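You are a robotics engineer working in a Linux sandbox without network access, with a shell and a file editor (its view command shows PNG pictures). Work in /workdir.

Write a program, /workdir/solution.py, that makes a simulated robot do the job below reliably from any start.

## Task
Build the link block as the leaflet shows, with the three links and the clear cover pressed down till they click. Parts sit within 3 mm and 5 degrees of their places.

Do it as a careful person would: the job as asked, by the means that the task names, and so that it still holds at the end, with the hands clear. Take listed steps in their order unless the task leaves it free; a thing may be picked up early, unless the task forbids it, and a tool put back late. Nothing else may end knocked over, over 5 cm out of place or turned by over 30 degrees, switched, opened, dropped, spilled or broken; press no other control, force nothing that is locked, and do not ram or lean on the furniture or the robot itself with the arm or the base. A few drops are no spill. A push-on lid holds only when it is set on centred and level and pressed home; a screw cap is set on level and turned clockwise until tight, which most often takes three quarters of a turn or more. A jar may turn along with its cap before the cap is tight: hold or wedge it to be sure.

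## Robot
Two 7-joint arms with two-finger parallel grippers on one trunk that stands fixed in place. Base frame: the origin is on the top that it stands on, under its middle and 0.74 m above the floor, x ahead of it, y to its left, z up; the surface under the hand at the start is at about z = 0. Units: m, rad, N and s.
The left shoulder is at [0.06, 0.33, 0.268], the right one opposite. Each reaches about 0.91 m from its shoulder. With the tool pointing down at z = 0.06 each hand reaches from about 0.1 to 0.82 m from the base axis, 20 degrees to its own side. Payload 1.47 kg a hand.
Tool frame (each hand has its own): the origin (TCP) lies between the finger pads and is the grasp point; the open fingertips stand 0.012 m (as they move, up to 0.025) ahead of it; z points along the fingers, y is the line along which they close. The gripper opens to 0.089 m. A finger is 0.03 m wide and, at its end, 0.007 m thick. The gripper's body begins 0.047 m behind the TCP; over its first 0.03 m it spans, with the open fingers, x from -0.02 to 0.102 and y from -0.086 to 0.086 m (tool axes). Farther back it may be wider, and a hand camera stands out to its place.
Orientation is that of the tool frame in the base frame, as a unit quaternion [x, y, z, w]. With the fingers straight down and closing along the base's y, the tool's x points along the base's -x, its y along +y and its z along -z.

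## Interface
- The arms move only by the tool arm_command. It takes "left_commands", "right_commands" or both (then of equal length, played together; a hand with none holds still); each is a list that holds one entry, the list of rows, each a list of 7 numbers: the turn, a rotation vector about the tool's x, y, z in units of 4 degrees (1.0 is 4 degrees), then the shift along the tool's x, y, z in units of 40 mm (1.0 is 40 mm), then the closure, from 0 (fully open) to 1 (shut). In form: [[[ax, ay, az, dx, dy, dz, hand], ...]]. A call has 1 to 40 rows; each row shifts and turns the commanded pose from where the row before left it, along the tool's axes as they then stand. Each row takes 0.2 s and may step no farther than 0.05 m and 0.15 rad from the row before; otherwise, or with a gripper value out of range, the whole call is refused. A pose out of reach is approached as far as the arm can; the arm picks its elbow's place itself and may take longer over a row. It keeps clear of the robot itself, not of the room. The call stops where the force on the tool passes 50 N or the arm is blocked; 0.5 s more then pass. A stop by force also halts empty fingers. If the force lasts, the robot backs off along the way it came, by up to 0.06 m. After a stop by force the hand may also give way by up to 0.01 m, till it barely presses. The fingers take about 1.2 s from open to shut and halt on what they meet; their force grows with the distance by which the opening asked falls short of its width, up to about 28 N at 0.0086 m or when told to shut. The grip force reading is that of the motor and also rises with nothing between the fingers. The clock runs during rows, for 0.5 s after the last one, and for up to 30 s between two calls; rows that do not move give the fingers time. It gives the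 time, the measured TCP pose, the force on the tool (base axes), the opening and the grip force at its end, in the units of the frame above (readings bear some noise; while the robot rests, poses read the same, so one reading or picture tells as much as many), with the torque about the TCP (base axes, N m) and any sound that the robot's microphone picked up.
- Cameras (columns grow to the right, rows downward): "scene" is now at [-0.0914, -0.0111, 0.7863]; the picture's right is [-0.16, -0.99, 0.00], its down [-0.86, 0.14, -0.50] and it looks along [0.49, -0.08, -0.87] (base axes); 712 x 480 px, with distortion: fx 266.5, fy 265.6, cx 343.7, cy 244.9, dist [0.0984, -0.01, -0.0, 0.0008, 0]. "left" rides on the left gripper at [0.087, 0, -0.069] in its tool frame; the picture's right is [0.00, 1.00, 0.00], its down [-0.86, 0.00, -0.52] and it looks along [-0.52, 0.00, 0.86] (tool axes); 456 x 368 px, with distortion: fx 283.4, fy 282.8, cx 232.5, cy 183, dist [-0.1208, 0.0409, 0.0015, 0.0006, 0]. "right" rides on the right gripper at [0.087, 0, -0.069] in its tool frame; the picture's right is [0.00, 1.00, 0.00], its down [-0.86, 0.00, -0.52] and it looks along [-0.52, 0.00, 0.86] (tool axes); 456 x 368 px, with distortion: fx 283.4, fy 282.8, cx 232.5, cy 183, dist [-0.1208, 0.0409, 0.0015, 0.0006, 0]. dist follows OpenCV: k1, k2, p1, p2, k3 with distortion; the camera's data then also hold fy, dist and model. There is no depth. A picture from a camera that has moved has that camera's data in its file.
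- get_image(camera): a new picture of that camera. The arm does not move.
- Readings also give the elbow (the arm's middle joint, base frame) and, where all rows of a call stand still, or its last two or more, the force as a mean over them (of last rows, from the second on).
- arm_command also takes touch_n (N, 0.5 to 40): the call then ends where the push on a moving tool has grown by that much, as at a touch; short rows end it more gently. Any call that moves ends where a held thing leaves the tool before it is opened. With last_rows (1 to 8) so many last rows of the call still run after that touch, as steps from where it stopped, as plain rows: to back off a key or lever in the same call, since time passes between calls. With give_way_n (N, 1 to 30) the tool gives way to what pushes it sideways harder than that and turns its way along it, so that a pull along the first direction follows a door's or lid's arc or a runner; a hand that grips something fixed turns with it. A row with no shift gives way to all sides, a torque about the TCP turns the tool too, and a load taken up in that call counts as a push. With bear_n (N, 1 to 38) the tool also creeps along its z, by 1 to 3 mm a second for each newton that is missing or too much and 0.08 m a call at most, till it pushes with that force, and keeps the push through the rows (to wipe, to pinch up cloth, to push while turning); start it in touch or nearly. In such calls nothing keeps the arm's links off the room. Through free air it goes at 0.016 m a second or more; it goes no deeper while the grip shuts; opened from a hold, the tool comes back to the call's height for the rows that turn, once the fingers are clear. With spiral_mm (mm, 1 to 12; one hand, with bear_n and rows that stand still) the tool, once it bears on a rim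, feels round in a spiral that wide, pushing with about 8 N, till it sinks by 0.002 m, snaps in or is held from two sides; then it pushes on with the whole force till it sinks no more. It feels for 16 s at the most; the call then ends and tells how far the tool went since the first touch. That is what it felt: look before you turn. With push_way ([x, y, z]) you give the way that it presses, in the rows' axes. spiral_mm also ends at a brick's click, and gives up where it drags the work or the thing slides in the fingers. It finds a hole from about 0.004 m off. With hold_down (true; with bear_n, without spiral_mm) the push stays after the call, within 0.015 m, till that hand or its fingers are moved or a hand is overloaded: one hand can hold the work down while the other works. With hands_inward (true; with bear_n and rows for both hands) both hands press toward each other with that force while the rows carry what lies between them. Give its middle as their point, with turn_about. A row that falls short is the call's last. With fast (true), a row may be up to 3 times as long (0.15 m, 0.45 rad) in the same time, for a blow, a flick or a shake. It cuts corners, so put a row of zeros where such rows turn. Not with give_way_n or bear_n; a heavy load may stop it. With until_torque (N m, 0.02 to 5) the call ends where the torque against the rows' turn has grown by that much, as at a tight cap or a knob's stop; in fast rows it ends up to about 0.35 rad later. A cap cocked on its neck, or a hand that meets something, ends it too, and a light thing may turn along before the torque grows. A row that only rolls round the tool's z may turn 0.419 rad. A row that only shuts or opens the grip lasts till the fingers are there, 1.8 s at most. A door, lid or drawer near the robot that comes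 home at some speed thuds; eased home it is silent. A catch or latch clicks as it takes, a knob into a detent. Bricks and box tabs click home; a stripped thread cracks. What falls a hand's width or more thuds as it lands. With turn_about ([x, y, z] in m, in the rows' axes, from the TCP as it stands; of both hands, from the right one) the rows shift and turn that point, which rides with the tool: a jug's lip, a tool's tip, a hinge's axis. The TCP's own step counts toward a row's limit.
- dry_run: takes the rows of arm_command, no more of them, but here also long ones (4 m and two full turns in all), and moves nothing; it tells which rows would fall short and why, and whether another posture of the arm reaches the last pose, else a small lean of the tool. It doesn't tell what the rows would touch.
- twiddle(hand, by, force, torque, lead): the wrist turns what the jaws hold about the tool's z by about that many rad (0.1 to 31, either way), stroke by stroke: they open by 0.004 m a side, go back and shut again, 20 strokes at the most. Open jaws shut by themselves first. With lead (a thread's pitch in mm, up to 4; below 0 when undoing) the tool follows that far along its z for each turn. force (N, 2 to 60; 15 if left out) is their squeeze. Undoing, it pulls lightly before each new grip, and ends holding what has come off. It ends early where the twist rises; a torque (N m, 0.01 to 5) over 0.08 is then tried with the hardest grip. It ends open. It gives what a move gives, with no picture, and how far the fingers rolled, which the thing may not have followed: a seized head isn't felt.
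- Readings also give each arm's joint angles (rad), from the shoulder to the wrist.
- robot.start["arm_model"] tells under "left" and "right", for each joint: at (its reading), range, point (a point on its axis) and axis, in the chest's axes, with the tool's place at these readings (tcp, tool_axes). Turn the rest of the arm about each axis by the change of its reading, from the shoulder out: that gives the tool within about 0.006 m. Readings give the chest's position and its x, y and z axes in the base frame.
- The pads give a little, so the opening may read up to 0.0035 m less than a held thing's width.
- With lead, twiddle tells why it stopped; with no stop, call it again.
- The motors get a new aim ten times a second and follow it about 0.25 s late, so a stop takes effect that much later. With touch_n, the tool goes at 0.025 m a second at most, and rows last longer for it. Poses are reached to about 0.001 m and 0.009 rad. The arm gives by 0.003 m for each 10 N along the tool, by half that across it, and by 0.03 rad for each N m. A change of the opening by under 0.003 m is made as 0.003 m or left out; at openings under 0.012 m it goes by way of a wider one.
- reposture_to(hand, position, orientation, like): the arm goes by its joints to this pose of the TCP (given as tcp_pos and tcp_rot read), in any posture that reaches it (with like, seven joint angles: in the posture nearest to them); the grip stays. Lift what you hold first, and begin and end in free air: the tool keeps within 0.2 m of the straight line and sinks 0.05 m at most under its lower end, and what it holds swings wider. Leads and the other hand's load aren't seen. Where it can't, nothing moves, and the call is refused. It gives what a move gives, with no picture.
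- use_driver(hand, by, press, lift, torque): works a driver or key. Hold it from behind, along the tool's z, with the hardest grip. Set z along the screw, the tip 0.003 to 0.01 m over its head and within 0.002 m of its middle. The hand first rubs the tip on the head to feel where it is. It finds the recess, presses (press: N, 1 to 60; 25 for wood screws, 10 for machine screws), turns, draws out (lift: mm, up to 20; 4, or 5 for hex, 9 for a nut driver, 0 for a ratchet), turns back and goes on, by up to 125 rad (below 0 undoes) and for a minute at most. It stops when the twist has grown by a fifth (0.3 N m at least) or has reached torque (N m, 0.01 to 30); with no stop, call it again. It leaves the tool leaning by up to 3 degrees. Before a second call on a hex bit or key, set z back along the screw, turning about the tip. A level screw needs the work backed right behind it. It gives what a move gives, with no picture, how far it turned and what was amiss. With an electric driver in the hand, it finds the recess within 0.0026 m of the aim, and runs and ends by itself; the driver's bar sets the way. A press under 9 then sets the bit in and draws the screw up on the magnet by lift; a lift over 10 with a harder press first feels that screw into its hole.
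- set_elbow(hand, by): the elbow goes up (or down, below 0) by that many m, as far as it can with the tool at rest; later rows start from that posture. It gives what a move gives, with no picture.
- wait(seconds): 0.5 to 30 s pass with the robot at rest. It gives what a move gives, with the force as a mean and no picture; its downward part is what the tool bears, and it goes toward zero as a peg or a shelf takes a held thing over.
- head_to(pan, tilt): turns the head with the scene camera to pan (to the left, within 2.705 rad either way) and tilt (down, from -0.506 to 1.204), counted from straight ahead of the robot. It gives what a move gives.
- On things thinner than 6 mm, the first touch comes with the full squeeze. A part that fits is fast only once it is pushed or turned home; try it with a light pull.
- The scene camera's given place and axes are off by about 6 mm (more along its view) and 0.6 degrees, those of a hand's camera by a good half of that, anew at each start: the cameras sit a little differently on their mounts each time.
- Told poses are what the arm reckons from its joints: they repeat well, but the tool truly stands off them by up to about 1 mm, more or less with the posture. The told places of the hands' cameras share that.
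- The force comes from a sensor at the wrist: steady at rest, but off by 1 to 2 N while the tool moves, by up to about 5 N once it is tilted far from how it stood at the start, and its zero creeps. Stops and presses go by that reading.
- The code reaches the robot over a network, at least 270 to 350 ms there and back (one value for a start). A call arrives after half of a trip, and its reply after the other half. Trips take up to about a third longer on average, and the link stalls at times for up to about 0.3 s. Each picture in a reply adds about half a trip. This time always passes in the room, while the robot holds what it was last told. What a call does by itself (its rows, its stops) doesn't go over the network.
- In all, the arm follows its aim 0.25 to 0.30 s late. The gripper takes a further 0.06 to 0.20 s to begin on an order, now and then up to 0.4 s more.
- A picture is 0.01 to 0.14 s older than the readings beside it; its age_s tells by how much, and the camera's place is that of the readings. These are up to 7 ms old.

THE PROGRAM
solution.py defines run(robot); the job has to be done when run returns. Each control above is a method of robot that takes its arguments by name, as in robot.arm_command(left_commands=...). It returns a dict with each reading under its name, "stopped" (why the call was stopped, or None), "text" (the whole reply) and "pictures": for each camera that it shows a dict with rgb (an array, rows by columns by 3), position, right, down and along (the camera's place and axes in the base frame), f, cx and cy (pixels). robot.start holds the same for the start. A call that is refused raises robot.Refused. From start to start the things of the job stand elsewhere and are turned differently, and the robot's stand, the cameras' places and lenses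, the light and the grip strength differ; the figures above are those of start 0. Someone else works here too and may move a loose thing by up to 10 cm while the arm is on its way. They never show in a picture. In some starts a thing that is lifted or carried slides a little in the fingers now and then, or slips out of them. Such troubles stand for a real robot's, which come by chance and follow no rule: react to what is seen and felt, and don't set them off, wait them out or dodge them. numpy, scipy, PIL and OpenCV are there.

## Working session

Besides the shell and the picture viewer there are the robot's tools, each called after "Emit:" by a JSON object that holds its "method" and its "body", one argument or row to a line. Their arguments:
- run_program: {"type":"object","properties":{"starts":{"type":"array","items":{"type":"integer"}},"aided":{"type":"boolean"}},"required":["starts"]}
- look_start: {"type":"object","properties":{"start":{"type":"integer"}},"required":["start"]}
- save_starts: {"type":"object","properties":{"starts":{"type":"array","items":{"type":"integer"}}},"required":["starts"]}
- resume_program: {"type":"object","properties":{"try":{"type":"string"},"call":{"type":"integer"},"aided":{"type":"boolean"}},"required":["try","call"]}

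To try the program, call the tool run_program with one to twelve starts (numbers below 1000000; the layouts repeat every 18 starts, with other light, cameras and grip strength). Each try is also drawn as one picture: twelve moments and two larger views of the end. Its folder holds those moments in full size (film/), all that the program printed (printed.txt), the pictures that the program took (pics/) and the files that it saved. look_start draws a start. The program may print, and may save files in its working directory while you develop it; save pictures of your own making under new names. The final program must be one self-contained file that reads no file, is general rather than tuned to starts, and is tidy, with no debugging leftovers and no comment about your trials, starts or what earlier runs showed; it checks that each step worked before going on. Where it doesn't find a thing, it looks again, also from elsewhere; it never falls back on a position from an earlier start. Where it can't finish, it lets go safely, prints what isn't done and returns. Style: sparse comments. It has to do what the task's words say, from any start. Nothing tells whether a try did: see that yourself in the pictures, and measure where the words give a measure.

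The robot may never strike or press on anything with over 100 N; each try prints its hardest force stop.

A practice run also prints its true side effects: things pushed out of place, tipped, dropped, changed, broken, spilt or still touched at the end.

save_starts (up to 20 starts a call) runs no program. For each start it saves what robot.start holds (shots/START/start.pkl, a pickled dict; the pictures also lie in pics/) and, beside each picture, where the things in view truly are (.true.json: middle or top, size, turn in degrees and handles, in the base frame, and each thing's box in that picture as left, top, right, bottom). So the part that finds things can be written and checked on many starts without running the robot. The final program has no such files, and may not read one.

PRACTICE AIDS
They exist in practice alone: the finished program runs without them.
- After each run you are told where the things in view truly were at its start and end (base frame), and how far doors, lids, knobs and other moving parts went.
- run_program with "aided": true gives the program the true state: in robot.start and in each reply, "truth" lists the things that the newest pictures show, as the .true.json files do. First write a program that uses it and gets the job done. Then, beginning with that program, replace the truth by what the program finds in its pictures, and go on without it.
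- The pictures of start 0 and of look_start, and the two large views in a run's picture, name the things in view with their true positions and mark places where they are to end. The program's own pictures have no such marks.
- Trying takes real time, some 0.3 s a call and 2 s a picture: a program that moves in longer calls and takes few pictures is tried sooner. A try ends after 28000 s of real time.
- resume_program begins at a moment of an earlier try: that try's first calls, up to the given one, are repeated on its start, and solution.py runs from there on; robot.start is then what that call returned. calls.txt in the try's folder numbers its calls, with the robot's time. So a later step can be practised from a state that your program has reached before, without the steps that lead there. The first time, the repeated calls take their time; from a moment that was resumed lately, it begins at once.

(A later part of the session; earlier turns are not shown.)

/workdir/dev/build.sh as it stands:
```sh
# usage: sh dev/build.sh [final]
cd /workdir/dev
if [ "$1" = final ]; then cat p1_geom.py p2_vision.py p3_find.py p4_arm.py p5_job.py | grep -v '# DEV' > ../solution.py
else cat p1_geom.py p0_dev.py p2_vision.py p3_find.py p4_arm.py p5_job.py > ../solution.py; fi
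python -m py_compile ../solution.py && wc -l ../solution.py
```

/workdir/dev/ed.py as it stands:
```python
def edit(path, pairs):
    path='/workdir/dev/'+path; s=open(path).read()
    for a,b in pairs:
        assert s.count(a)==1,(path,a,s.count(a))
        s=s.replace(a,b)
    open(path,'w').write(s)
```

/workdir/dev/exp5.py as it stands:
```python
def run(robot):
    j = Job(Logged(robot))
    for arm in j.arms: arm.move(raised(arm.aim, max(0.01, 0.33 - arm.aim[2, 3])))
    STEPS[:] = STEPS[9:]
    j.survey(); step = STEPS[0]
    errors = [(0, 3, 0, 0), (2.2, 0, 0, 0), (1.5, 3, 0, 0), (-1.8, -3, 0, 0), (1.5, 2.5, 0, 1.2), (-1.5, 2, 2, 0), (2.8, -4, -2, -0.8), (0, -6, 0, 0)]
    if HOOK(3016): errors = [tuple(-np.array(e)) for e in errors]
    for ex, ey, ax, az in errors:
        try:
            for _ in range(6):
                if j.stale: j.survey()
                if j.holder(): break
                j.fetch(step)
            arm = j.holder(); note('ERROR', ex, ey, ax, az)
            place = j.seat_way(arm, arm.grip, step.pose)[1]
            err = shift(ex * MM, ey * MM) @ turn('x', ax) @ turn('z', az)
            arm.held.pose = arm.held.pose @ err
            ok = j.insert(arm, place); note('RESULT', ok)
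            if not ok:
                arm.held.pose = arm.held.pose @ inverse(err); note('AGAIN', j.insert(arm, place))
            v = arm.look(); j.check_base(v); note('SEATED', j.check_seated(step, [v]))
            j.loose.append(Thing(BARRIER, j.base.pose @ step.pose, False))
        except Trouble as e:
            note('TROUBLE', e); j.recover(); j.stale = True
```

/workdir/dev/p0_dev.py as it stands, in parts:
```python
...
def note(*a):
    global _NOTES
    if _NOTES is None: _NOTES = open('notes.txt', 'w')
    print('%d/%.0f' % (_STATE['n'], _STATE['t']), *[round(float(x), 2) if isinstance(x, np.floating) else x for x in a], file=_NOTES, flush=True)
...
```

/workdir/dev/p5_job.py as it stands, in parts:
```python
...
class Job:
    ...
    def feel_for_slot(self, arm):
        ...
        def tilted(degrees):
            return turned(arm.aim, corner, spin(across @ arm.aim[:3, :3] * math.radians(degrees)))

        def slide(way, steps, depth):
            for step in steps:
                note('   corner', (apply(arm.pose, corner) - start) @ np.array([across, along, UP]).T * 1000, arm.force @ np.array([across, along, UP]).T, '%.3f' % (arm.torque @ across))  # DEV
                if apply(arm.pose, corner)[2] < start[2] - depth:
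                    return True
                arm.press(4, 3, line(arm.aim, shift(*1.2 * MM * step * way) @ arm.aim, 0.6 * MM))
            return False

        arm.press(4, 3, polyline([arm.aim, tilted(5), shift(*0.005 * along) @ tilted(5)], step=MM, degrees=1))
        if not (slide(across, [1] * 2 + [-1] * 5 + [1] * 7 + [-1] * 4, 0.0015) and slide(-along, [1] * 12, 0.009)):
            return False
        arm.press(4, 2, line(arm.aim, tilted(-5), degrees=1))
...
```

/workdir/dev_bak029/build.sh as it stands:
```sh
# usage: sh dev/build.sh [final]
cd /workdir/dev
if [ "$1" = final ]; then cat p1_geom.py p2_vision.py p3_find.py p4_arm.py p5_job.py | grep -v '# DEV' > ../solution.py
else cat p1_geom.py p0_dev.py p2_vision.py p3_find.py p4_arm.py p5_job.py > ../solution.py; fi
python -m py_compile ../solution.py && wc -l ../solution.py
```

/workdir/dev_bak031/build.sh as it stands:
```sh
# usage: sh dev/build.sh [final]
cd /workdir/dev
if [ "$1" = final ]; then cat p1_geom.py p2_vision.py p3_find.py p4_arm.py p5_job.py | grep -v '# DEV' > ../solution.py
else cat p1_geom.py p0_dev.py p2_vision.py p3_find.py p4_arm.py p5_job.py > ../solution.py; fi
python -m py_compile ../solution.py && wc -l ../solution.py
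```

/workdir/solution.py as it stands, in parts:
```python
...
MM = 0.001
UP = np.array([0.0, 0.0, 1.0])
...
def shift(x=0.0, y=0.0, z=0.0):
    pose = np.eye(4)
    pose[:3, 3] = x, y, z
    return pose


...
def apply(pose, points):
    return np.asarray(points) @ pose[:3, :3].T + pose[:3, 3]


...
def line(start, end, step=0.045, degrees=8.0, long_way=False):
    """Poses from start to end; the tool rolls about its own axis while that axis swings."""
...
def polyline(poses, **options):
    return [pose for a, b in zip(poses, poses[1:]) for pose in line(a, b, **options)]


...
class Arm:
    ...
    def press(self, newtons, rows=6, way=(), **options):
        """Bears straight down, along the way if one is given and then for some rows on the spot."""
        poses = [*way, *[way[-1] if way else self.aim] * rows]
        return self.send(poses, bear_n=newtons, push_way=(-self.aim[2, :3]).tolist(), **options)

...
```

```bash
cd /workdir; cat dev/p4_arm.py
```

```text
# ---------------------------------------------------------------- arms

FULL_WIDTH = 0.0888
FOOT_RADIUS = 0.077
SAG = 0.008  # how far a load may slide down between the fingers
WORKING_RANGE = np.array([(-2.2, 2.2), (-2, 2), (-1.8, 1.8), (0, 3.2), (-2.3, 2.3), (-0.9, 3), (-3.1, 3.1)])
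CAMERA_MOUNT = shift(0.087, 0, -0.069) @ turn("y", -31.2) @ turn("z", 90)


def fingertip(width):
    return math.sqrt(0.055 ** 2 - (width / 2 - 0.0092) ** 2) - 0.0295


def hand_spheres(width):
    """Spheres (x, y, z, radius) that fill the gripper; the fingers come first."""
    half, tip = width / 2 / MM, fingertip(width) / MM
    one_side = [(x, half + 3.5, tip - z, 3.7) for x in (-11.7, -4, 4, 11.7) for z in (3.3, 11, 19, 28, 37)]
    one_side += [(x, half + 9, tip - z, 4) for x in (-4.5, 4.5) for z in (11, 20, 30)]
    one_side += [(x, half + 11, tip - 46, 9) for x in (-6, 6)]
    one_side += [(0, half + 24, tip - 58, 10), (0, 46 + 0.6 * half, tip - 70 - 0.15 * half, 13)]
    one_side += [(0, 35, -67, 23), (0, 26, -100, 31)]
    middle = [(0, 0, -68, 23), (0, 0, -100, 33), (0, 0, -140, 44), (-42, 0, -96, 20), (-42, 0, -116, 20),
              (87, 0, -76, 22), (58, 0, -100, 13)]
    return np.array([(x, side * y, z, r) for x, y, z, r in one_side for side in (-1, 1)] + middle) * MM


def clearance(spheres, blocks, floor=0.0):
    """Least room between spheres (..., n, 4) and convex blocks (k, 6, 4) or the floor."""
    room = spheres[..., 2] - floor
    if len(blocks):
        outside = spheres[..., :3] @ blocks[..., :3].reshape(-1, 3).T + blocks[..., 3].ravel()
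        room = np.minimum(room, outside.reshape(*room.shape, -1, 6).max(-1).min(-1))
    return (room - spheres[..., 3]).min(-1)


def carried(poses, spheres):
    poses = np.asarray(poses)
    centres = spheres[:, :3] @ poses[:, :3, :3].transpose(0, 2, 1) + poses[:, None, :3, 3]
    return np.concatenate([centres, np.broadcast_to(spheres[:, 3:], (*centres.shape[:2], 1))], -1)


def sphere_gap(first, second):
    distance = np.linalg.norm(first[..., None, :3] - second[:, :3], axis=-1)
    return (distance - first[..., None, 3] - second[:, 3]).min((-1, -2))


def line(start, end, step=0.045, degrees=8.0, long_way=False):
    """Poses from start to end; the tool rolls about its own axis while that axis swings."""
    relative = inverse(start) @ end
    axis = np.cross(UP, relative[:3, 2])
    swing = unit(axis) * math.atan2(np.linalg.norm(axis), relative[2, 2])
    roll = heading((spin(-swing) @ relative)[:3, 0])
    if long_way:
        roll -= math.copysign(360, roll)
    way = end[:3, 3] - start[:3, 3]
    sweep = math.hypot(roll, math.degrees(np.linalg.norm(swing)))
    count = max(1, math.ceil(np.linalg.norm(way) / step), math.ceil(sweep / degrees))
    return [shift(*way * t) @ start @ spin(swing * t) @ turn("z", roll * t) for t in np.arange(1, count + 1) / count]


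def polyline(poses, **options):
    return [pose for a, b in zip(poses, poses[1:]) for pose in line(a, b, **options)]


def between(first, second):
    return np.linspace(first, second, max(6, int(abs(second - first).max() / 0.06)))


class Arm:
    """One arm: its kinematics, its readings and its plain moves."""

    def __init__(self, robot, name):
        self.robot, self.name = robot, name
        start = robot.start
        model = start["arm_model"][name]
        chest = shift(*start["chest position"])
        chest[:3, :3] = np.array(start["chest axes"]).T
        self.zero = np.array(model["at"])
        self.limits = np.clip(model["range"], WORKING_RANGE[:, :1], WORKING_RANGE[:, 1:])
        self.points = apply(chest, model["point"])
        self.axes = unit(np.array(model["axis"]) @ chest[:3, :3].T)
        self.twists = np.zeros((7, 4, 4))
        self.twists[:, :3, :3] = np.cross(np.eye(3), self.axes[:, None])
        self.twists[:, :3, 3] = np.cross(self.points, self.axes)
        self.rest = shift(*model["tcp"])
        self.rest[:3, :3] = Rotation.from_matrix(np.array(model["tool_axes"]).T).as_matrix()
        self.rest = chest @ self.rest
        self.foot = self.points[0, :2]
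        self.side = math.copysign(1, self.foot[1])
        self.camera_fix = np.eye(4)
        self.other = self.mat = None
        self.held = self.grip = None
        self.misses = 0
        self.refused = []
        self.closure = 0.0
        self.heard = ""
        self.read(start)
        self.aim = self.pose
        self.parking = 0.3, 0.57 * self.side, 0.32
        self.parked = self.postures(pointing_down(self.parking))[0]

    def read(self, reply):
        name = self.name
        self.pose = shift(*reply[name + "_tcp_pos"])
        self.pose[:3, :3] = Rotation.from_quat(reply[name + "_tcp_rot"]).as_matrix()
        self.joints = np.array(reply[name + "_joint angles"])
        self.width = reply[name + "_gripper_width"]
        self.force = np.array(reply[name + "_ft_force"])
        self.torque = np.array(reply[name + "_ft_torque"])

    def chain(self, joints):
        """Tool poses, joint points and joint axes for many postures."""
        angles = (np.atleast_2d(joints) - self.zero)[..., None, None]
        links = np.eye(4) + np.sin(angles) * self.twists + (1 - np.cos(angles)) * (self.twists @ self.twists)
        for i in range(1, 7):
            links[:, i] = links[:, i - 1] @ links[:, i]
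        points = (links[..., :3, :3] @ self.points[..., None])[..., 0] + links[..., :3, 3]
        axes = (links[..., :3, :3] @ self.axes[..., None])[..., 0]
        return links[:, 6] @ self.rest, points, axes

    def solve(self, goal, joints, rounds):
        """Moves postures to the goal by least joint motion, as the arm itself does."""
        joints = np.array(joints, float, ndmin=2)
        for left in range(rounds, -1, -1):
            tools, points, axes = self.chain(joints)
            error = np.hstack([goal[:3, 3] - tools[:, :3, 3], rotvec(goal @ tools.transpose(0, 2, 1))])
            reached = abs(error).max(1) < 5e-4
            if reached.all() or not left:
                return joints, reached
            jacobian = np.concatenate([np.cross(axes, tools[:, None, :3, 3] - points), axes], 2)
            square = jacobian.transpose(0, 2, 1) @ jacobian + 2e-5 * np.eye(6)
            step = (jacobian @ np.linalg.solve(square, error[..., None]))[..., 0]
            joints += step * np.minimum(1, 0.5 / np.maximum(abs(step).max(1, keepdims=True), 1e-9))

    def trace(self, joints, poses):
        """Postures along a path of rows, or None if the arm cannot follow it freely."""
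        out, least = [joints], min(0.04, self.slack(joints) - 0.01)
        for pose in poses:
            joints, reached = self.solve(pose, joints, 4)
            if not reached[0] or self.slack(joints[0]) < least or abs(joints[0] - out[-1]).max() > 0.5:
                return None
            out.append(joints[0])
        return np.array(out)

    def slack(self, joints):
        """How far postures are within the working range; the wrist bends backward only while it is hardly rolled."""
        wrist = np.maximum(joints[..., 5] - 0.1, 1.0 - abs(joints[..., 4]))
        return np.minimum(wrist, np.minimum(joints - self.limits[:, 0], self.limits[:, 1] - joints).min(-1))

    def strain(self, joints):
        """How poor postures are: a low elbow, a joint near its end, a straight elbow or wrist."""
        joints = np.atleast_2d(joints)
        elbow = self.chain(joints)[1][:, 3, 2]
        return (8 * np.maximum(0, 0.48 - elbow) + 5 * np.maximum(0, 0.25 - self.slack(joints))
                + 3 * np.maximum(0, 0.9 - joints[:, 3]) + 1.5 * np.maximum(0, 0.45 - joints[:, 5]))

    def postures(self, goal):
        """Postures that reach the goal, the best first."""
        bearing = math.radians(heading(goal[:2, 3] - self.foot)) * self.axes[0, 2]
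        seeds = [(bearing - 0.8 * twist, -0.4, twist, 2.3, roll, bend, 0)
                 for twist in (-0.9, -0.4, 0, 0.4, 0.9) for roll, bend in ((0, 1), (1.4, 1), (-1.4, 1), (0, -0.4))]
        joints, reached = self.solve(goal, seeds, 18)
        joints[:, 0::2] = wrap(joints[:, 0::2], 2 * math.pi)
        joints = joints[reached & (self.slack(joints) > 0.06)]
        cost = self.strain(joints) + 0.3 * abs(joints[:, 2]) + 0.1 * abs(joints[:, 0])
        return joints[np.argsort(cost)]

    def body(self, joints, width):
        """Spheres of the arm's links and of its hand."""
        tools, points, _ = self.chain(joints)
        shoulder, elbow, wrist, flange = (points[:, i] for i in (1, 3, 4, 6))
        centres = [shoulder, 0.5 * (shoulder + elbow), elbow, 0.7 * elbow + 0.3 * wrist, 0.35 * elbow + 0.65 * wrist,
                   wrist, flange - 0.09 * tools[:, :3, 2], flange - 0.035 * tools[:, :3, 2]]
        radii = np.tile([[0.105], [0.14], [0.105], [0.085], [0.075], [0.07], [0.055], [0.05]], (len(tools), 1, 1))
        return np.concatenate([np.stack(centres, 1), radii], -1), carried(tools, hand_spheres(width))

    def trunk_room(self, spheres):
        """Room between spheres and both arms' feet and the camera mast."""
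        rooms = []
        for centre, radius, top in ((self.foot, FOOT_RADIUS, 0.3), (self.other.foot, FOOT_RADIUS, 0.3),
                                    ((-0.03, 0.0), 0.075, 0.8)):
            beside = np.linalg.norm(spheres[..., :2] - centre, axis=-1)
            rooms.append(np.hypot(beside, np.maximum(0, spheres[..., 2] - top)) - radius - spheres[..., 3])
        return np.min(rooms, 0).min(-1)

    def fits(self, joints, blocks, margin, width=None, other=None):
        """Whether all postures keep the arm and its load clear; other is the second arm's posture."""
        links, hand = self.body(joints, self.width if width is None else width)
        if self.trunk_room(hand).min() < 0 or self.trunk_room(links[:, 5:]).min() < -0.02:
            return False
        if clearance(links, blocks).min() < 0.01 or clearance(hand, blocks).min() < margin:
            return False
        if other is not None:
            their_links, their_hand = (part[0] for part in self.other.body(other, self.other.width))
            if min(sphere_gap(links, their_links).min() - 0.006, sphere_gap(links, their_hand).min(),
                   sphere_gap(hand, their_links).min(), sphere_gap(hand, their_hand).min()) < 0.008:
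                return False
        return True

    def send(self, poses, **options):
        """Plays rows through the poses and returns the last reply."""
        for first in range(0, len(poses), 40):
            rows = []
            for pose in poses[first:first + 40]:
                step = inverse(self.aim) @ pose
                rows.append([*map(float, np.degrees(rotvec(step)) / 4), *map(float, step[:3, 3] / 0.04),
                             self.closure])
                self.aim = pose
            try:
                reply = self.robot.arm_command(**{self.name + "_commands": [rows]}, **options)
            except self.robot.Refused as refusal:
                raise Trouble(f"the {self.name} arm refused a move: {refusal}") from None
            self.take_in(reply, bool(options))
            if reply["stopped"]:
                break
        return reply

    def take_in(self, reply, pressed=False):
        self.read(reply)
        self.other.read(reply)
        self.heard += str(reply.get("heard") or "")
        distance, angle = gap(self.aim, self.pose)
        if pressed or reply["stopped"] or distance > 2 * MM or angle > 1.2:
            self.aim = self.pose

    def follow(self, poses):
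        reply = self.send(poses)
        if not reply["stopped"] and 2 * MM < gap(poses[-1], self.pose)[0] < 0.03:
            reply = self.send(line(self.aim, poses[-1]))
        if reply["stopped"] or gap(poses[-1], self.pose)[0] > 0.012:
            raise Trouble(f"the {self.name} hand did not get where it should: {reply['stopped']}")

    def move(self, *poses, step=0.045):
        self.follow(polyline([self.aim, *poses], step=step))

    def repose(self, joints, goal=None):
        goal = self.chain(joints)[0][0] if goal is None else goal
        try:
            reply = self.robot.reposture_to(
                hand=self.name, position=goal[:3, 3].tolist(), like=joints.tolist(),
                orientation=Rotation.from_matrix(goal[:3, :3]).as_quat().tolist())
        except self.robot.Refused:
            note('REFUSED', self.joints.round(2).tolist(), joints.round(2).tolist())  # DEV
            self.refused += [joints, self.joints] if len(self.refused) > 1 else [joints]
            return False
        self.aim = goal
        self.take_in(reply)
        if reply["stopped"]:
            raise Trouble(f"the {self.name} arm was stopped: {reply['stopped']}")
        return True

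    def set_width(self, width):
        self.closure = float(np.clip(1 - width / FULL_WIDTH, 0, 1))
        return self.send([self.aim])

    def feel(self, newtons, *poses):
        """Goes slowly through the poses from where the tool really is; tells whether it met something."""
        self.aim = self.pose
        return bool(self.send(polyline([self.aim, *poses], step=0.005), touch_n=newtons)["stopped"])

    def press(self, newtons, rows=6, way=(), **options):
        """Bears straight down, along the way if one is given and then for some rows on the spot."""
        poses = [*way, *[way[-1] if way else self.aim] * rows]
        return self.send(poses, bear_n=newtons, push_way=(-self.aim[2, :3]).tolist(), **options)

    def load(self):
        """What the hand holds, placed in the room: a list of one thing or none."""
        return [Thing(self.held.kind, self.pose @ self.held.pose)] if self.held else []

    def check_hold(self):
        if self.held and self.width < 0.5 * self.grip.width:
            name, self.held = self.held.kind.name, None
            raise Trouble(f"the {name} has left the fingers")

    def look(self):
        return View(self.robot.get_image(camera=self.name)["pictures"][self.name], self)

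    # Travel

    def passable(self, joints, blocks):
        if not self.fits(joints, blocks, 0.008, other=self.other.joints):
            return False
        if not self.held:
            return True
        load = carried(self.chain(joints)[0] @ self.held.pose, self.held.kind.filling)
        return (min(clearance(load, blocks).min(), clearance(load - (0, 0, SAG, 0), blocks).min()) > 0.008
                and self.trunk_room(load).min() > -0.006)

    def goes_on(self, joints, goal, onward, strain=9.0):
        trace = self.trace(joints, polyline([goal, *onward]))
        return (trace is not None and self.strain(trace).max() < strain
                and self.fits(trace, np.zeros((0, 6, 4)), -1.0))

    def effort(self, poses, blocks, width, alone=True):
        """The strain of following the poses in a good posture; infinite if there is none."""
        for joints in self.postures(poses[0])[:5]:
            trace = self.trace(joints, polyline(poses))
            if trace is not None and self.fits(trace, blocks, -1.0, width, self.other.parked if alone else None):
                return self.strain(trace).max()
        return math.inf

    def row_way(self, goal, onward, blocks):
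        """A path of rows to the goal that is clear and ends in a good posture."""
        low = max(self.aim[2, 3], goal[2, 3])
        for height in (None, low, low + 0.04, low + 0.1):
            ends = [pose if height is None else raised(pose, height - pose[2, 3]) for pose in (self.aim, goal)]
            for long_way in (False, True):
                poses = line(*ends, long_way=long_way)
                if ends[0][2, 3] > self.aim[2, 3] + MM:
                    poses = line(self.aim, ends[0]) + poses
                if ends[1][2, 3] > goal[2, 3] + MM:
                    poses += line(ends[1], goal)
                trace = self.trace(self.joints, poses) if len(poses) < 40 else None
                if trace is None:
                    continue
                limit = max(0.5, self.strain(self.joints)[0] + 0.1) if len(poses) < 8 else 0.5
                if (self.strain(trace[-1])[0] < limit and self.passable(trace[1:], blocks)
                        and self.goes_on(trace[-1], goal, onward, limit + 0.5)):
                    return poses
        return None

    def swing_ok(self, first, second, blocks):
        """Whether the straight way in joint space is clear and stays near the tool's straight line."""
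        if any(min(abs(first - joints).max(), abs(second - joints).max()) < 0.03 for joints in self.refused):
            return False
        joints = between(first, second)
        places = self.chain(joints)[0][:, :3, 3]
        straight = np.linspace(places[0], places[-1], len(places))
        return (joints[:, 5].min() > 0.35 and np.linalg.norm(places - straight, axis=1).max() < 0.17
                and places[:, 2].min() > min(places[0, 2], places[-1, 2]) - 0.04
                and self.passable(joints[1:], blocks))

    def lifted(self, joints, blocks):
        """Clear steps up and toward the middle of the arm's range, each with the posture that it leads to."""
        pose = self.chain(joints)[0][0]
        outward = backed(pose, 0.15)[:2, 3] - self.foot
        pull = unit(outward) * (np.clip(np.linalg.norm(outward), 0.28, 0.38) - np.linalg.norm(outward))
        high = max(0.12, 0.34 - pose[2, 3])
        level = spin(unit(np.cross(UP, pose[:3, 2])) * math.acos(min(1, -pose[2, 2])))
        upright = shift(*pose[:3, 3]) @ level @ shift(*-pose[:3, 3])
        options = [([], joints)]
        for steps in ([shift(z=0.06)], [shift(*pull, 0.03)], [shift(z=0.06), shift(*pull, 0.09)],
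                      [shift(z=0.11), shift(*pull, high)], [shift(z=0.06), shift(*pull, 0.12) @ upright]):
            trace = self.trace(joints, polyline([pose] + [step @ pose for step in steps]))
            if trace is not None and self.passable(trace[1:], blocks):
                options.append((steps, trace[-1]))
        return options

    def swing(self, goal, target, blocks):
        """Goes to the target posture: rows out, joint moves across, rows in. False if there is no way."""
        def routes(first, last):
            mean = (first + last) / 2
            high = np.array([mean[0] + 0.8 * mean[2], -0.42, 0, 2.05, 0, 1.45, mean[6]])
            return [first, last], [first, mean, last], [first, high, last]

        ends = self.lifted(target, blocks)
        for _ in range(5):
            starts = self.lifted(self.joints, blocks)
            pairs = sorted(itertools.product(range(len(starts)), range(len(ends))), key=sum)
            ways = ((starts[i][0], stops, ends[j][0]) for i, j in pairs for stops in routes(starts[i][1], ends[j][1]))
            for out, stops, into in ways:
                if all(self.swing_ok(a, b, blocks) for a, b in zip(stops, stops[1:])):
                    break
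            else:
                return False
            if out:
                self.move(*[step @ self.aim for step in out])
            poses = [step @ goal for step in into[::-1]] + [goal]
            if all(self.repose(joints) for joints in stops[1:-1]) and self.repose(stops[-1], poses[0]):
                if into:
                    self.move(*poses[1:])
                return True
        return False

    def travel(self, goal, blocks, onward=()):
        """Goes through free air to the goal, in a posture from which the onward poses can be followed."""
        self.refused = []
        poses = self.row_way(goal, onward, blocks)
        if poses:
            return self.follow(poses)
        postures = self.postures(goal)
        cost = 0.4 * np.arange(len(postures)) ** 0.5 + 0.3 * abs(postures - self.joints).max(1, initial=0)
        for target in postures[np.argsort(cost + self.strain(postures))][:12]:
            if (self.goes_on(target, goal, onward) and self.passable(target, blocks)
                    and self.swing(goal, target, blocks)):
                return
        raise NoWay(f"the {self.name} hand finds no clear way")
```

```bash
cd /workdir/dev; python - <<'EOF'
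from ed import edit
edit('p5_job.py', [
("""        def slide(way, steps, depth):
            for step in steps:
                note('   corner', (apply(arm.pose, corner) - start) @ np.array([across, along, UP]).T * 1000, arm.force @ np.array([across, along, UP]).T, '%.3f' % (arm.torque @ across))  # DEV
                if apply(arm.pose, corner)[2] < start[2] - depth:
                    return True
                arm.press(4, 3, line(arm.aim, shift(*1.2 * MM * step * way) @ arm.aim, 0.6 * MM))
            return False

        arm.press(4, 3, polyline([arm.aim, tilted(5), shift(*0.005 * along) @ tilted(5)], step=MM, degrees=1))
        if not (slide(across, [1] * 2 + [-1] * 5 + [1] * 7 + [-1] * 4, 0.0015) and slide(-along, [1] * 12, 0.009)):
""",
"""        def sunk():
            return start[2] - apply(arm.pose, corner)[2]

        def slide(way, steps, depth):
            for step in steps:
                note('   corner', (apply(arm.pose, corner) - start) @ np.array([across, along, UP]).T * 1000, arm.force @ np.array([across, along, UP]).T, '%.3f' % (arm.torque @ across))  # DEV
                if sunk() < depth:
                    arm.press(4, 3, line(arm.aim, shift(*1.2 * MM * step * way) @ arm.aim, 0.6 * MM))
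            return sunk() >= depth

        arm.press(4, 3, polyline([arm.aim, tilted(5), shift(*0.007 * along) @ tilted(5)], step=MM, degrees=1))
        if not (slide(across, [1] * 2 + [-1] * 5 + [1] * 7 + [-1] * 4, 0.0025) and slide(-along, [1] * 14, 0.009)):
""")])
EOF
sed -i "s/^                note('   corner', \(.*\)  # DEV$/                if sunk() < depth: note('   corner', \1  # DEV/" p5_job.py; grep -n "corner'," p5_job.py
cd ..; sh dev/build.sh; sed -i 's/HOOK(3016)/HOOK(3026)/' dev/exp5.py; cat dev/exp5.py >> solution.py; python -m py_compile solution.py; cat dev/p0_dev.py | head -60
```

```text
673:                if sunk() < depth: note('   corner', (apply(arm.pose, corner) - start) @ np.array([across, along, UP]).T * 1000, arm.force @ np.array([across, along, UP]).T, '%.3f' % (arm.torque @ across))  # DEV
2067 ../solution.py


import pickle, re, time, sys
np.set_printoptions(precision=1, suppress=True, linewidth=250)
_NOTES = None
_STATE = dict(n=0, t=0.0)
def note(*a):
    global _NOTES
    if _NOTES is None: _NOTES = open('notes.txt', 'w')
    print('%d/%.0f' % (_STATE['n'], _STATE['t']), *[round(float(x), 2) if isinstance(x, np.floating) else x for x in a], file=_NOTES, flush=True)
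def fixstr(F): return f'{F[:3,3]*1000} {np.round(np.degrees(rotvec(F)),2).tolist()}'
def delta(a, b, axes=np.eye(4)):
    R = axes[:3, :3]
    d = (b[:3, 3] - a[:3, 3]) @ R * 1000; r = np.degrees(rotvec(b @ inverse(a))) @ R
    return '(%.1f %.1f %.1f|%.1f %.1f %.1f)' % (*d, *r)
def tail(r): return ' | '.join(l for l in r['text'].split('\n') if l and not re.match(r'(left_|right_|chest|head|time_s|left joints|right joints)', l))[:300]
class Logged:
    def __init__(self, robot):
        self._r, self.start, self.Refused = robot, robot.start, robot.Refused
        self._f = open('log.txt', 'w'); self._p = open('replies.pkl', 'wb'); self._h = 'left'
        pickle.dump(('start', {}, dict(robot.start)), self._p)
    def __getattr__(self, name):
        def call(**kw):
            short = {k: (f'{len(v[0])} rows sum {np.round(np.sum(v[0], 0)[:6], 2).tolist()} c={v[0][-1][6]:.2f}' if k.endswith('commands') else np.round(v, 2).tolist() if isinstance(v, list) else v) for k, v in kw.items()}
            _STATE['n'] += 1
            try: r = getattr(self._r, name)(**kw)
            except self.Refused as e:
                print(_STATE['n'], name, short, 'REFUSED', e, file=self._f, flush=True); pickle.dump((name, kw, str(e)), self._p); self._p.flush(); raise
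            pickle.dump((name, kw, dict(r)), self._p); self._p.flush()
            _STATE['t'] = r.get('time_s', _STATE['t'])
            h = self._h = kw.get('hand') or ('left' if 'left_commands' in kw else 'right' if 'right_commands' in kw else self._h)
            st = f"t={r['time_s']:.1f} {np.array(r[h + '_tcp_pos']) * 1000} q{np.round(r[h + '_joint angles'], 2).tolist()} w={r[h + '_gripper_width'] * 1000:.1f} F{np.array(r[h + '_ft_force'])}" if 'left_tcp_pos' in r else ''
            print(_STATE['n'], name, short, st, tail(r) if name != 'get_image' else '', file=self._f, flush=True)
            return r
        return call

import os
def HOOK(*starts): return any(os.getcwd().endswith('start%d' % n) for n in starts)

CFG = eval(open('/workdir/dev/cfg.py').read()) if '/runs/' in os.getcwd() else {}
def DROP(kind, seat):
    if not CFG.get('drops'): return False
    if not hasattr(DROP, 'rng'):
        DROP.rng = np.random.default_rng([int(x) for x in re.findall(r'\d+', os.getcwd())]); DROP.at = list(CFG['drops']); DROP.sigma = CFG.get('sigma', 0.012)
    i = next(i for i, s in enumerate(STEPS) if s.kind is kind and np.allclose(s.pose[:3, 3], seat[:3, 3]))
    if i in DROP.at: DROP.at.remove(i); return True
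def DUMP(part, views, job):
    if '/runs/' in os.getcwd():
        with open('exam.pkl', 'ab') as f: pickle.dump(dict(n=_STATE['n'], kind=part.kind.name, pose=part.pose, views=[v.n for v in views], known=[(t.kind.name, t.pose) for t in job.things(part)], fitted=len(job.fitted), base=job.base.pose), f)
```

Emit:
{"method": "run_program", "body": {
  "starts": [3026,3027]
}}

```text
start 3026: the program ran to its end; ended at 592 s after 259 calls; force stops 0; side effects: none; picture: runs/039_start3026/film.png
truly, at the start (base frame, m): link block base middle [0.245, 0.006, 0.014], turned -167.0 degrees; large fork terminal middle [0.169, 0.225, 0.025], turned -60.0 degrees; large fork terminal middle [0.212, 0.3, 0.029], turned 21.0 degrees; large fork terminal middle [0.286, 0.156, 0.025], turned -28.0 degrees; large fork terminal middle [0.194, 0.438, 0.025], turned 11.0 degrees; large fork terminal middle [0.394, 0.236, 0.025], turned 173.0 degrees; large fork terminal middle [0.168, 0.296, 0.025], turned -89.0 degrees; blue barrier middle [0.242, -0.201, 0.041], turned -80.0 degrees; blue barrier middle [0.258, -0.29, 0.041], turned -80.0 degrees; copper link middle [0.389, 0.13, 0.007], turned 116.0 degrees; copper link middle [0.336, 0.3, 0.022], turned -90.0 degrees; copper link middle [0.336, 0.225, 0.022], turned -90.0 degrees; clear cover middle [0.356, -0.193, 0.062], turned -94.0 degrees; link block leaflet middle [0.555, -0.05, 0.133], turned -91.0 degrees; black parts board middle [0.28, 0.3, 0.009], turned -90.0 degrees; black parts board middle [0.301, -0.238, 0.009], turned -80.0 degrees
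truly, at the end (base frame, m): link block base middle [0.245, 0.006, 0.014], turned -167.0 degrees; large fork terminal middle [0.169, 0.225, 0.025], turned -60.0 degrees; large fork terminal middle [0.212, 0.3, 0.029], turned 21.0 degrees; large fork terminal middle [0.286, 0.156, 0.025], turned -28.0 degrees; large fork terminal middle [0.394, 0.236, 0.025], turned 173.0 degrees; large fork terminal middle [0.168, 0.296, 0.025], turned -89.0 degrees; blue barrier middle [0.242, -0.201, 0.041], turned -80.0 degrees; blue barrier middle [0.27, 0.012, 0.049], turned -167.0 degrees; copper link middle [0.389, 0.13, 0.007], turned 116.0 degrees; copper link middle [0.336, 0.3, 0.022], turned -90.0 degrees; copper link middle [0.336, 0.225, 0.022], turned -90.0 degrees; clear cover middle [0.356, -0.193, 0.062], turned -94.0 degrees; black parts board middle [0.301, -0.238, 0.009], turned -80.0 degrees; link block leaflet middle [0.555, -0.05, 0.133], turned -91.0 degrees; black parts board middle [0.28, 0.3, 0.009], turned -90.0 degrees

start 3027: the program crashed; ended at 397 s after 156 calls; force stops 0; side effects: links barrier is still touched; picture: runs/039_start3027/film.png
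truly, at the start (base frame, m): link block base middle [0.253, -0.088, 0.014], turned -113.0 degrees; large fork terminal middle [0.212, 0.275, 0.029], turned 20.0 degrees; large fork terminal middle [0.161, 0.06, 0.025], turned 54.0 degrees; large fork terminal middle [0.344, 0.344, 0.025], turned -157.0 degrees; large fork terminal middle [0.167, 0.292, 0.025], turned -88.0 degrees; large fork terminal middle [0.395, 0.338, 0.025], turned 45.0 degrees; large fork terminal middle [0.266, 0.125, 0.029], turned -132.0 degrees; blue barrier middle [0.228, -0.324, 0.041], turned -90.0 degrees; blue barrier middle [0.228, -0.414, 0.041], turned -90.0 degrees; copper link middle [0.147, 0.236, 0.007], turned -178.0 degrees; copper link middle [0.336, 0.201, 0.022], turned -90.0 degrees; copper link middle [0.336, 0.126, 0.022], turned -90.0 degrees; clear cover middle [0.448, -0.299, 0.054], turned 115.0 degrees; link block leaflet middle [0.559, -0.031, 0.133], turned -91.0 degrees; black parts board middle [0.28, 0.2, 0.009], turned -90.0 degrees; black parts board middle [0.28, -0.37, 0.009], turned -90.0 degrees
truly, at the end (base frame, m): link block base middle [0.253, -0.088, 0.014], turned -113.0 degrees; large fork terminal middle [0.212, 0.275, 0.029], turned 20.0 degrees; large fork terminal middle [0.161, 0.06, 0.025], turned 54.0 degrees; large fork terminal middle [0.344, 0.344, 0.025], turned -157.0 degrees; large fork terminal middle [0.167, 0.292, 0.025], turned -88.0 degrees; large fork terminal middle [0.395, 0.338, 0.025], turned 45.0 degrees; large fork terminal middle [0.266, 0.125, 0.029], turned -132.0 degrees; blue barrier middle [0.228, -0.324, 0.041], turned -90.0 degrees; blue barrier middle [0.249, -0.096, 0.074], turned -166.0 degrees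; copper link middle [0.147, 0.236, 0.007], turned -178.0 degrees; copper link middle [0.336, 0.201, 0.022], turned -90.0 degrees; copper link middle [0.336, 0.126, 0.022], turned -90.0 degrees; clear cover middle [0.448, -0.299, 0.054], turned 115.0 degrees; black parts board middle [0.28, -0.37, 0.009], turned -90.0 degrees; link block leaflet middle [0.559, -0.031, 0.133], turned -91.0 degrees; black parts board middle [0.28, 0.2, 0.009], turned -90.0 degrees
truly, parts that move: door lever turns from 0 (shut) to 40 (open) degrees: -0 at the start, -0 to -0 on the way, -0 at the end
Traceback (most recent call last):
  File "solution.py", line 2086, in run
    ok = j.insert(arm, place); note('RESULT', ok)
  File "solution.py", line 1881, in insert
    rim, hover, push = RIM[kind], self.hover(seat), 22 if kind in CLICKING else 14
                                  ~~~~~~~~~~^^^^^^
  File "solution.py", line 1618, in hover
    return max([0.05, *tops]) + SAG + 0.015 - seat[2, 3]
                                              ~~~~^^^^^^
TypeError: 'NoneType' object is not subscriptable
```

```bash
cd /workdir; cat runs/039_start3026/notes.txt | cut -c1-170 | grep -vE "corner|base \(" ; echo; cat runs/039_start3027/notes.txt | cut -c1-170 | tail -n 110
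```

```text
31/79 calibrated right [ 1.4 -0.4 -5.5] [0.01, 0.08, 0.08] 3 0.79
39/103 calibrated left [2.6 2.7 5.8] [-0.14, 0.27, -0.34] 3 0.81
39/103 label -3.62
39/103 survey [('b', np.float64(1.63), [242.0, -201.0, 41.0], 0), ('b', np.float64(1.57), [257.0, -290.0, 41.0], 0), ('c?', np.float64(1.56), [356.0, -193.0, 62.0], 90)]
39/103 take barrier right T4-/-15 [ 257. -290.   41.]
45/133   part (-0.5 0.3 0.0|0.0 0.0 -0.7) 1.29
48/139   grip w 4.0 (0.3 -0.2 -0.1|-0.1 0.0 -0.0) [-0.8  0.2  0.1]
49/140 ERROR 0 -3 0 0
49/140 TROUBLE the right hand finds no clear way
76/206 survey [('b', np.float64(1.58), [241.0, -201.0, 41.0], 0), ('c?', np.float64(1.56), [355.0, -193.0, 61.0], 90)]
76/206 ERROR -2.2 -0.0 -0.0 -0.0
80/230   load (-0.9 0.0 -0.2|-0.0 -0.0 0.0) 1.71 0
83/239   above (-0.1 -0.5 -0.6|0.0 0.1 -0.2)
84/241   touch 0.1 (0.9 -0.2 0.1|-0.0 0.2 -0.2) [-1.1 -0.3  0.5]
86/244 RESULT True
87/244   seated (-1.1 0.1 5.0|0.0 0.0 0.0) 1.32
93/264   examined barrier 3 1.65 ('(-0.3 -0.3 0.6|-0.4 1.8 0.1)', [270.0, 11.0, 50.0], [0.03, -0.0, 1.0])
93/264 SEATED True
93/264 take barrier right T4+ [269.  11.  49.]
96/273   part (1.8 0.7 0.0|0.0 0.0 0.3) 1.32
99/279   grip w 4.0 (-0.0 0.5 0.0|0.1 -0.1 -0.2) [-1.4 -0.3 -0.1]
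100/281 ERROR -1.5 -3.0 -0.0 -0.0
104/286   above (-0.5 -0.5 0.9|-0.1 -0.0 0.2)
105/288   touch 16.0 (0.5 0.4 16.0|-0.1 -0.2 0.2) [-0.9  0.2  0.4]
111/303    level [  1.8   4.3 -16.2] [-0.6 -1.   3.8] -0.025
113/306 RESULT True
114/306   seated (-0.7 0.2 6.2|0.0 0.0 0.0) 1.24
120/327   examined barrier 3 1.57 ('(1.5 0.7 0.0|0.0 0.0 0.2)', [271.0, 12.0, 49.0], [0.0, 0.0, 1.0])
120/327 SEATED True
120/327 take barrier right T4+ [269.  12.  49.]
123/335   part (1.4 1.6 0.0|0.0 0.0 0.2) 1.36
126/341   grip w 4.0 (0.2 -0.6 0.5|-0.1 0.5 -0.1) [-1.4  0.2  0.1]
127/343 ERROR 1.8 3.0 -0.0 -0.0
131/348   above (0.0 0.4 0.3|0.2 -0.1 -0.1)
132/350   touch 15.0 (0.5 -1.4 15.0|-0.2 -0.1 -0.1) [-0.7 -1.9  0.3]
140/370    level [  0.1   1.4 -14.8] [-1.4 -1.2  4. ] -0.032
142/373 RESULT True
143/373   seated (-0.0 -0.1 0.9|0.0 0.0 0.0) 1.29
143/373 SEATED True
143/373 take barrier right T4+ [269.  12.  49.]
146/376   part (0.1 0.8 0.0|0.0 0.0 0.4) 1.49
149/382   grip w 4.0 (-0.3 -0.3 0.0|0.2 0.0 0.1) [-0.6 -0.1  0.5]
150/383 ERROR -1.5 -2.5 -0.0 -1.2
154/389   above (-0.1 -0.3 0.3|0.0 0.0 0.1)
155/391   touch 15.8 (0.3 0.7 15.8|0.0 0.0 0.1) [-0.7 -0.4  1.1]
164/412    level [  2.2   2.2 -10.9] [-1.7  2.9  2.1] 0.193
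165/414   press -0.5 [-3.7  0.5 13.1] 
168/419 RESULT True
169/419   seated (-0.2 0.1 -0.6|0.0 0.0 0.0) 1.34
169/419 SEATED True
169/419 take barrier right T4+ [269.  12.  49.]
172/422   part (0.5 -0.1 0.0|0.0 0.0 0.3) 1.49
175/428   grip w 4.0 (-0.5 -0.8 0.4|0.0 0.0 -0.2) [-0.6  0.1  0.4]
176/429 ERROR 1.5 -2.0 -2.0 -0.0
180/435   above (0.4 0.6 -0.8|-0.0 -0.0 0.1)
181/437   touch 0.8 (-0.4 0.9 0.8|0.1 0.2 0.1) [-1.3  0.9  1.4]
183/440 RESULT True
184/440   seated (0.3 0.2 3.3|0.0 0.0 0.0) 1.33
190/461   examined barrier 3 1.67 ('(-0.0 0.3 0.0|0.0 0.0 0.1)', [269.0, 12.0, 49.0], [0.0, 0.0, 1.0])
190/461 SEATED True
190/461 take barrier right T4+ [269.  12.  49.]
194/471   part (-0.1 0.9 0.0|0.0 0.0 0.2) 1.49
197/477   grip w 4.0 (0.6 -0.4 0.8|-0.1 0.1 0.0) [-1.3  0.   0.5]
198/478 ERROR -2.8 4.0 2.0 0.8
202/484   above (0.3 -0.0 -0.4|0.3 -0.1 0.1)
203/485   touch 16.6 (0.7 0.4 16.6|-0.1 0.2 0.1) [-0.7 -0.1  0.5]
226/536    level [  4.   -1.8 -13.3] [-1.4  0.   1.8] -0.057
227/538   press -0.5 [-3.  -1.8 14. ] 
230/543 RESULT True
231/543   seated (0.2 0.1 1.4|0.0 0.0 0.0) 1.33
231/543 SEATED True
231/543 take barrier right T4+ [269.  12.  49.]
234/546   part (-0.0 1.1 0.0|0.0 0.0 0.2) 1.5
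237/552   grip w 4.0 (0.4 0.0 0.8|0.1 -0.1 0.1) [-0.9  0.2  0.1]
238/553 ERROR 0 6 0 0
242/558   above (-1.1 0.3 0.5|-0.1 -0.2 -0.3)
243/560   touch 15.9 (0.4 1.0 15.9|0.1 -0.2 -0.2) [-0.8  0.1  0.3]
256/588    level [  0.3  -6.8 -15.8] [-1.4  0.3  3.5] -0.164
258/591 RESULT True
259/591   seated (-0.4 0.1 0.2|0.0 0.0 0.0) 1.33
259/591 SEATED True

30/76 calibrated right [-0.9  0.8 -5.6] [-0.26, -0.06, 0.02] 3 0.81
38/96 calibrated left [-1.  -0.1 -0.5] [0.2, -0.28, 0.21] 3 0.79
38/96 label -2.01
38/96   base (-0.9 0.2 0.0|0.0 0.0 -0.1) 0.7
38/96 survey [('b', np.float64(1.67), [228.0, -414.0, 42.0], 2), ('b', np.float64(1.66), [228.0, -323.0, 41.0], 0), ('c?', np.float64(1.57), [448.0, -299.0, 55.0], 169)]
38/96 take barrier right T4-/-15 [ 228. -414.   42.]
43/129   part (1.2 0.4 0.0|0.0 -0.0 0.6) 1.49
46/135   grip w 3.8 (0.6 -0.3 0.1|0.1 -0.1 0.2) [ 0.1  0.2 -0.1]
47/136 ERROR 0 3 0 0
49/139   base (-0.3 0.4 0.0|0.0 0.0 0.3) 0.7
51/144   above (0.1 -0.2 -0.3|0.3 -0.0 -0.2)
52/145   touch 16.9 (1.0 1.2 16.9|-0.1 -0.2 -0.2) [0.  0.  0.6]
53/150    corner [ 0.   7.3 -6.3] [-0.3 -0.   5. ] 0.132
54/152    corner [-0.   6.9 -6.4] [0.1 0.1 3.6] 0.147
55/154    corner [-0.3  5.6 -6.5] [0.1 0.2 3.7] 0.188
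56/156    corner [-0.1  4.3 -6.6] [0.4 0.5 3.5] 0.156
58/161    level [ -0.7   2.2 -15.9] [-0.5  1.4  3.5] -0.018
60/164 RESULT True
61/164   base (-0.2 0.2 0.0|0.0 0.0 0.0) 0.63
61/164   seated (-0.3 0.0 0.0|0.0 0.0 0.0) 1.42
61/164 SEATED True
61/164 take barrier right T4+ [263. -64.  49.]
64/168   part (-0.0 -0.3 0.0|0.0 0.0 -0.2) 1.65
67/174   grip w 3.8 (0.4 0.0 0.0|0.0 0.0 0.2) [0.3 0.1 0.1]
68/175 ERROR 2.2 0 0 0
70/176   base (-0.3 -0.1 0.0|0.0 0.0 -0.1) 0.68
72/181   above (-0.7 -0.6 -0.3|0.0 0.0 0.1)
73/182   touch 15.8 (0.8 1.5 15.8|0.0 0.0 -0.5) [-0.4  0.4  0.8]
75/190    level [ -0.6   1.7 -13. ] [-1.1 -8.9  3.7] -0.608
76/192   press 0.3 [ 7.  -7.5 14.3] 
79/197 RESULT True
80/197   base (-0.4 0.2 0.0|0.0 0.0 0.2) 0.65
80/197   seated (0.2 -0.2 0.4|0.0 0.0 0.0) 1.32
80/197 SEATED True
80/197 take barrier right T4+ [262. -64.  49.]
83/200   part (-0.8 0.2 0.0|0.0 0.0 -0.1) 1.59
86/206   grip w 3.8 (-0.4 0.3 -0.4|-0.1 -0.1 -0.1) [0.1 0.8 0.2]
87/207 ERROR 1.5 3 0 0
89/209   base (0.2 -0.1 0.0|0.0 0.0 -0.1) 0.66
91/213   above (-1.0 -0.3 -0.0|0.3 -0.4 -0.4)
92/215   touch 15.9 (0.2 0.7 15.9|-0.1 0.2 0.1) [0.3 0.4 0.8]
93/220    corner [-0.7  7.  -5.5] [-0.5 -1.3  3.5] -0.041
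94/222    corner [-1.3  6.8 -6. ] [-0.2  0.5  3.5] 0.126
95/224    corner [-0.9  5.4 -5.9] [0.2 0.4 3.2] 0.142
96/226    corner [-0.6  4.8 -6.2] [-0.2  1.   3.9] 0.163
97/228    corner [-1.   2.9 -6.3] [-0.   0.9  3.5] 0.167
98/230    corner [-0.9  2.  -6.6] [0.5 0.8 3.5] 0.118
99/232    corner [-0.7  1.3 -6.5] [0.5 0.8 3.8] 0.158
100/234    corner [-0.5 -0.  -6.8] [0.2 0.7 4.1] 0.223
102/239    level [ -0.6  -2.9 -15.8] [-0.6  0.2  4.1] -0.013
105/244 RESULT True
106/244   base (-0.2 0.1 0.0|0.0 0.0 -0.0) 0.65
106/244   seated (-1.0 0.2 4.3|0.0 0.0 0.0) 1.29
112/263   examined barrier 3 1.54 ('(1.2 1.3 0.0|0.0 0.0 0.1)', [264.0, -63.0, 49.0], [0.0, 0.0, 1.0])
112/263 SEATED True
112/263 take barrier right T4+ [262. -64.  49.]
115/271   part (0.6 1.5 0.0|0.0 0.0 -0.8) 1.41
118/277   grip w 3.8 (0.1 0.1 0.6|-0.0 -0.1 -0.2) [ 0.1 -0.8  0.2]
119/278 TROUBLE the barrier has left the fingers
142/338   base (0.8 -0.4 0.0|0.0 0.0 -0.3) 0.58
142/338 survey [('b', np.float64(1.66), [228.0, -323.0, 41.0], 0), ('b?', np.float64(1.64), [249.0, -97.0, 30.0], 90), ('c?', np.float64(1.61), [448.0, -299.0, 54.0], 169
149/378   examined barrier 3 1.71 ('(-1.1 0.9 0.0|0.0 -0.0 0.3)', [248.0, -96.0, 30.0], [-1.0, 0.0, 0.0])
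149/378 take barrier right S68+ [248. -96.  30.]
152/389   part (-0.0 0.1 0.6|-1.0 0.2 -0.0) 1.76
155/395   grip w 67.9 (-0.2 -0.2 0.2|0.0 -0.1 -0.3) [-0.9 -0.6  3.2]
156/396 ERROR 1.5 2.5 0 1.2
```

View /workdir/runs/039_start3027/film.png

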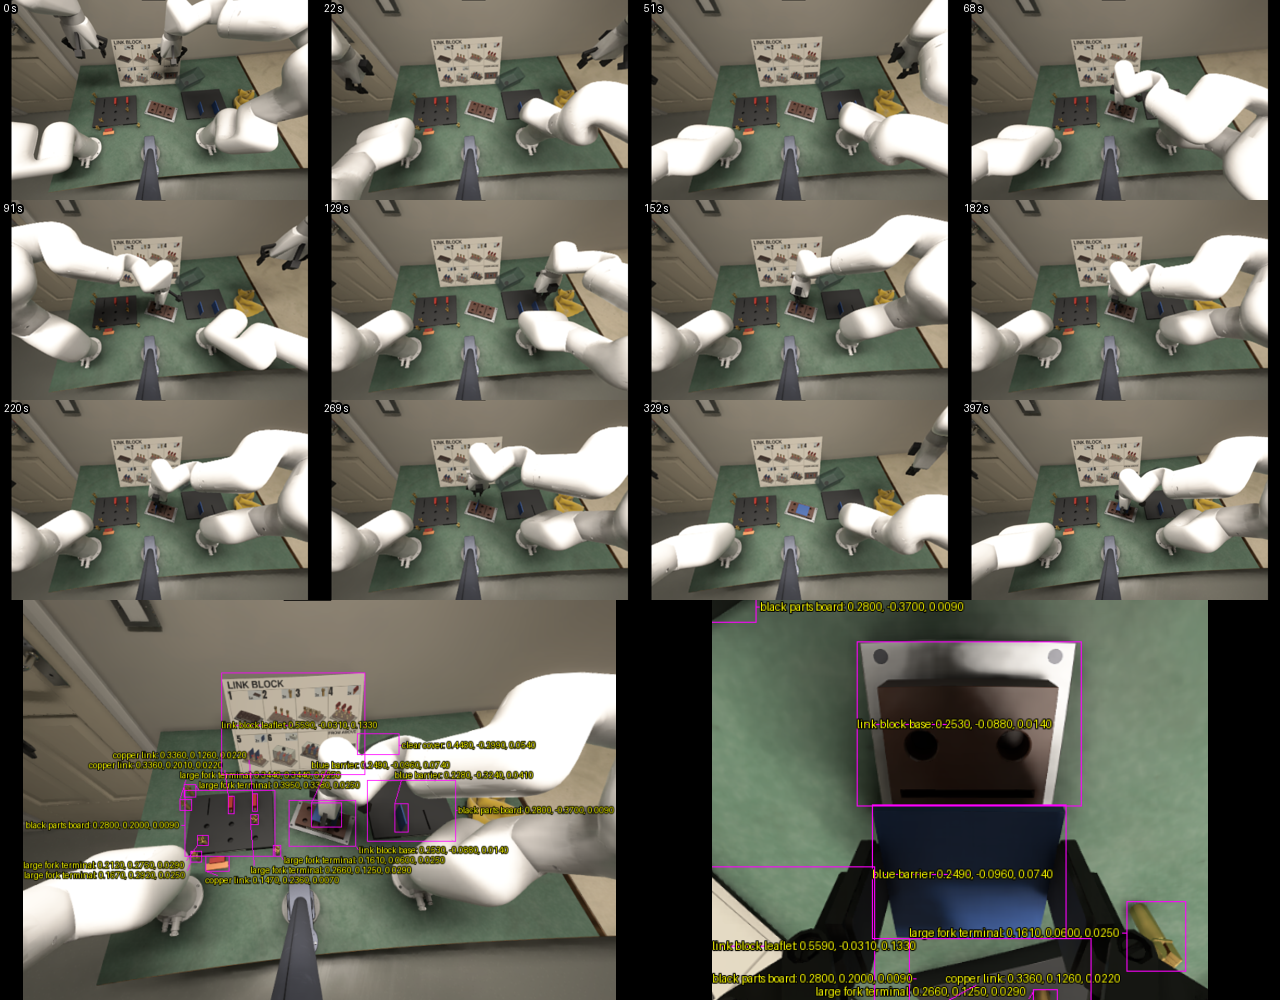

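```bash
cd /workdir; cat dev/cfg.py; sh dev/build.sh; mkdir -p dev_bak040; cp dev/p*.py dev_bak040/; tail -n 5 solution.py
```

```text
dict()
2067 ../solution.py


def run(robot):
    robot = Logged(robot)  # DEV
    Job(robot).run()
```

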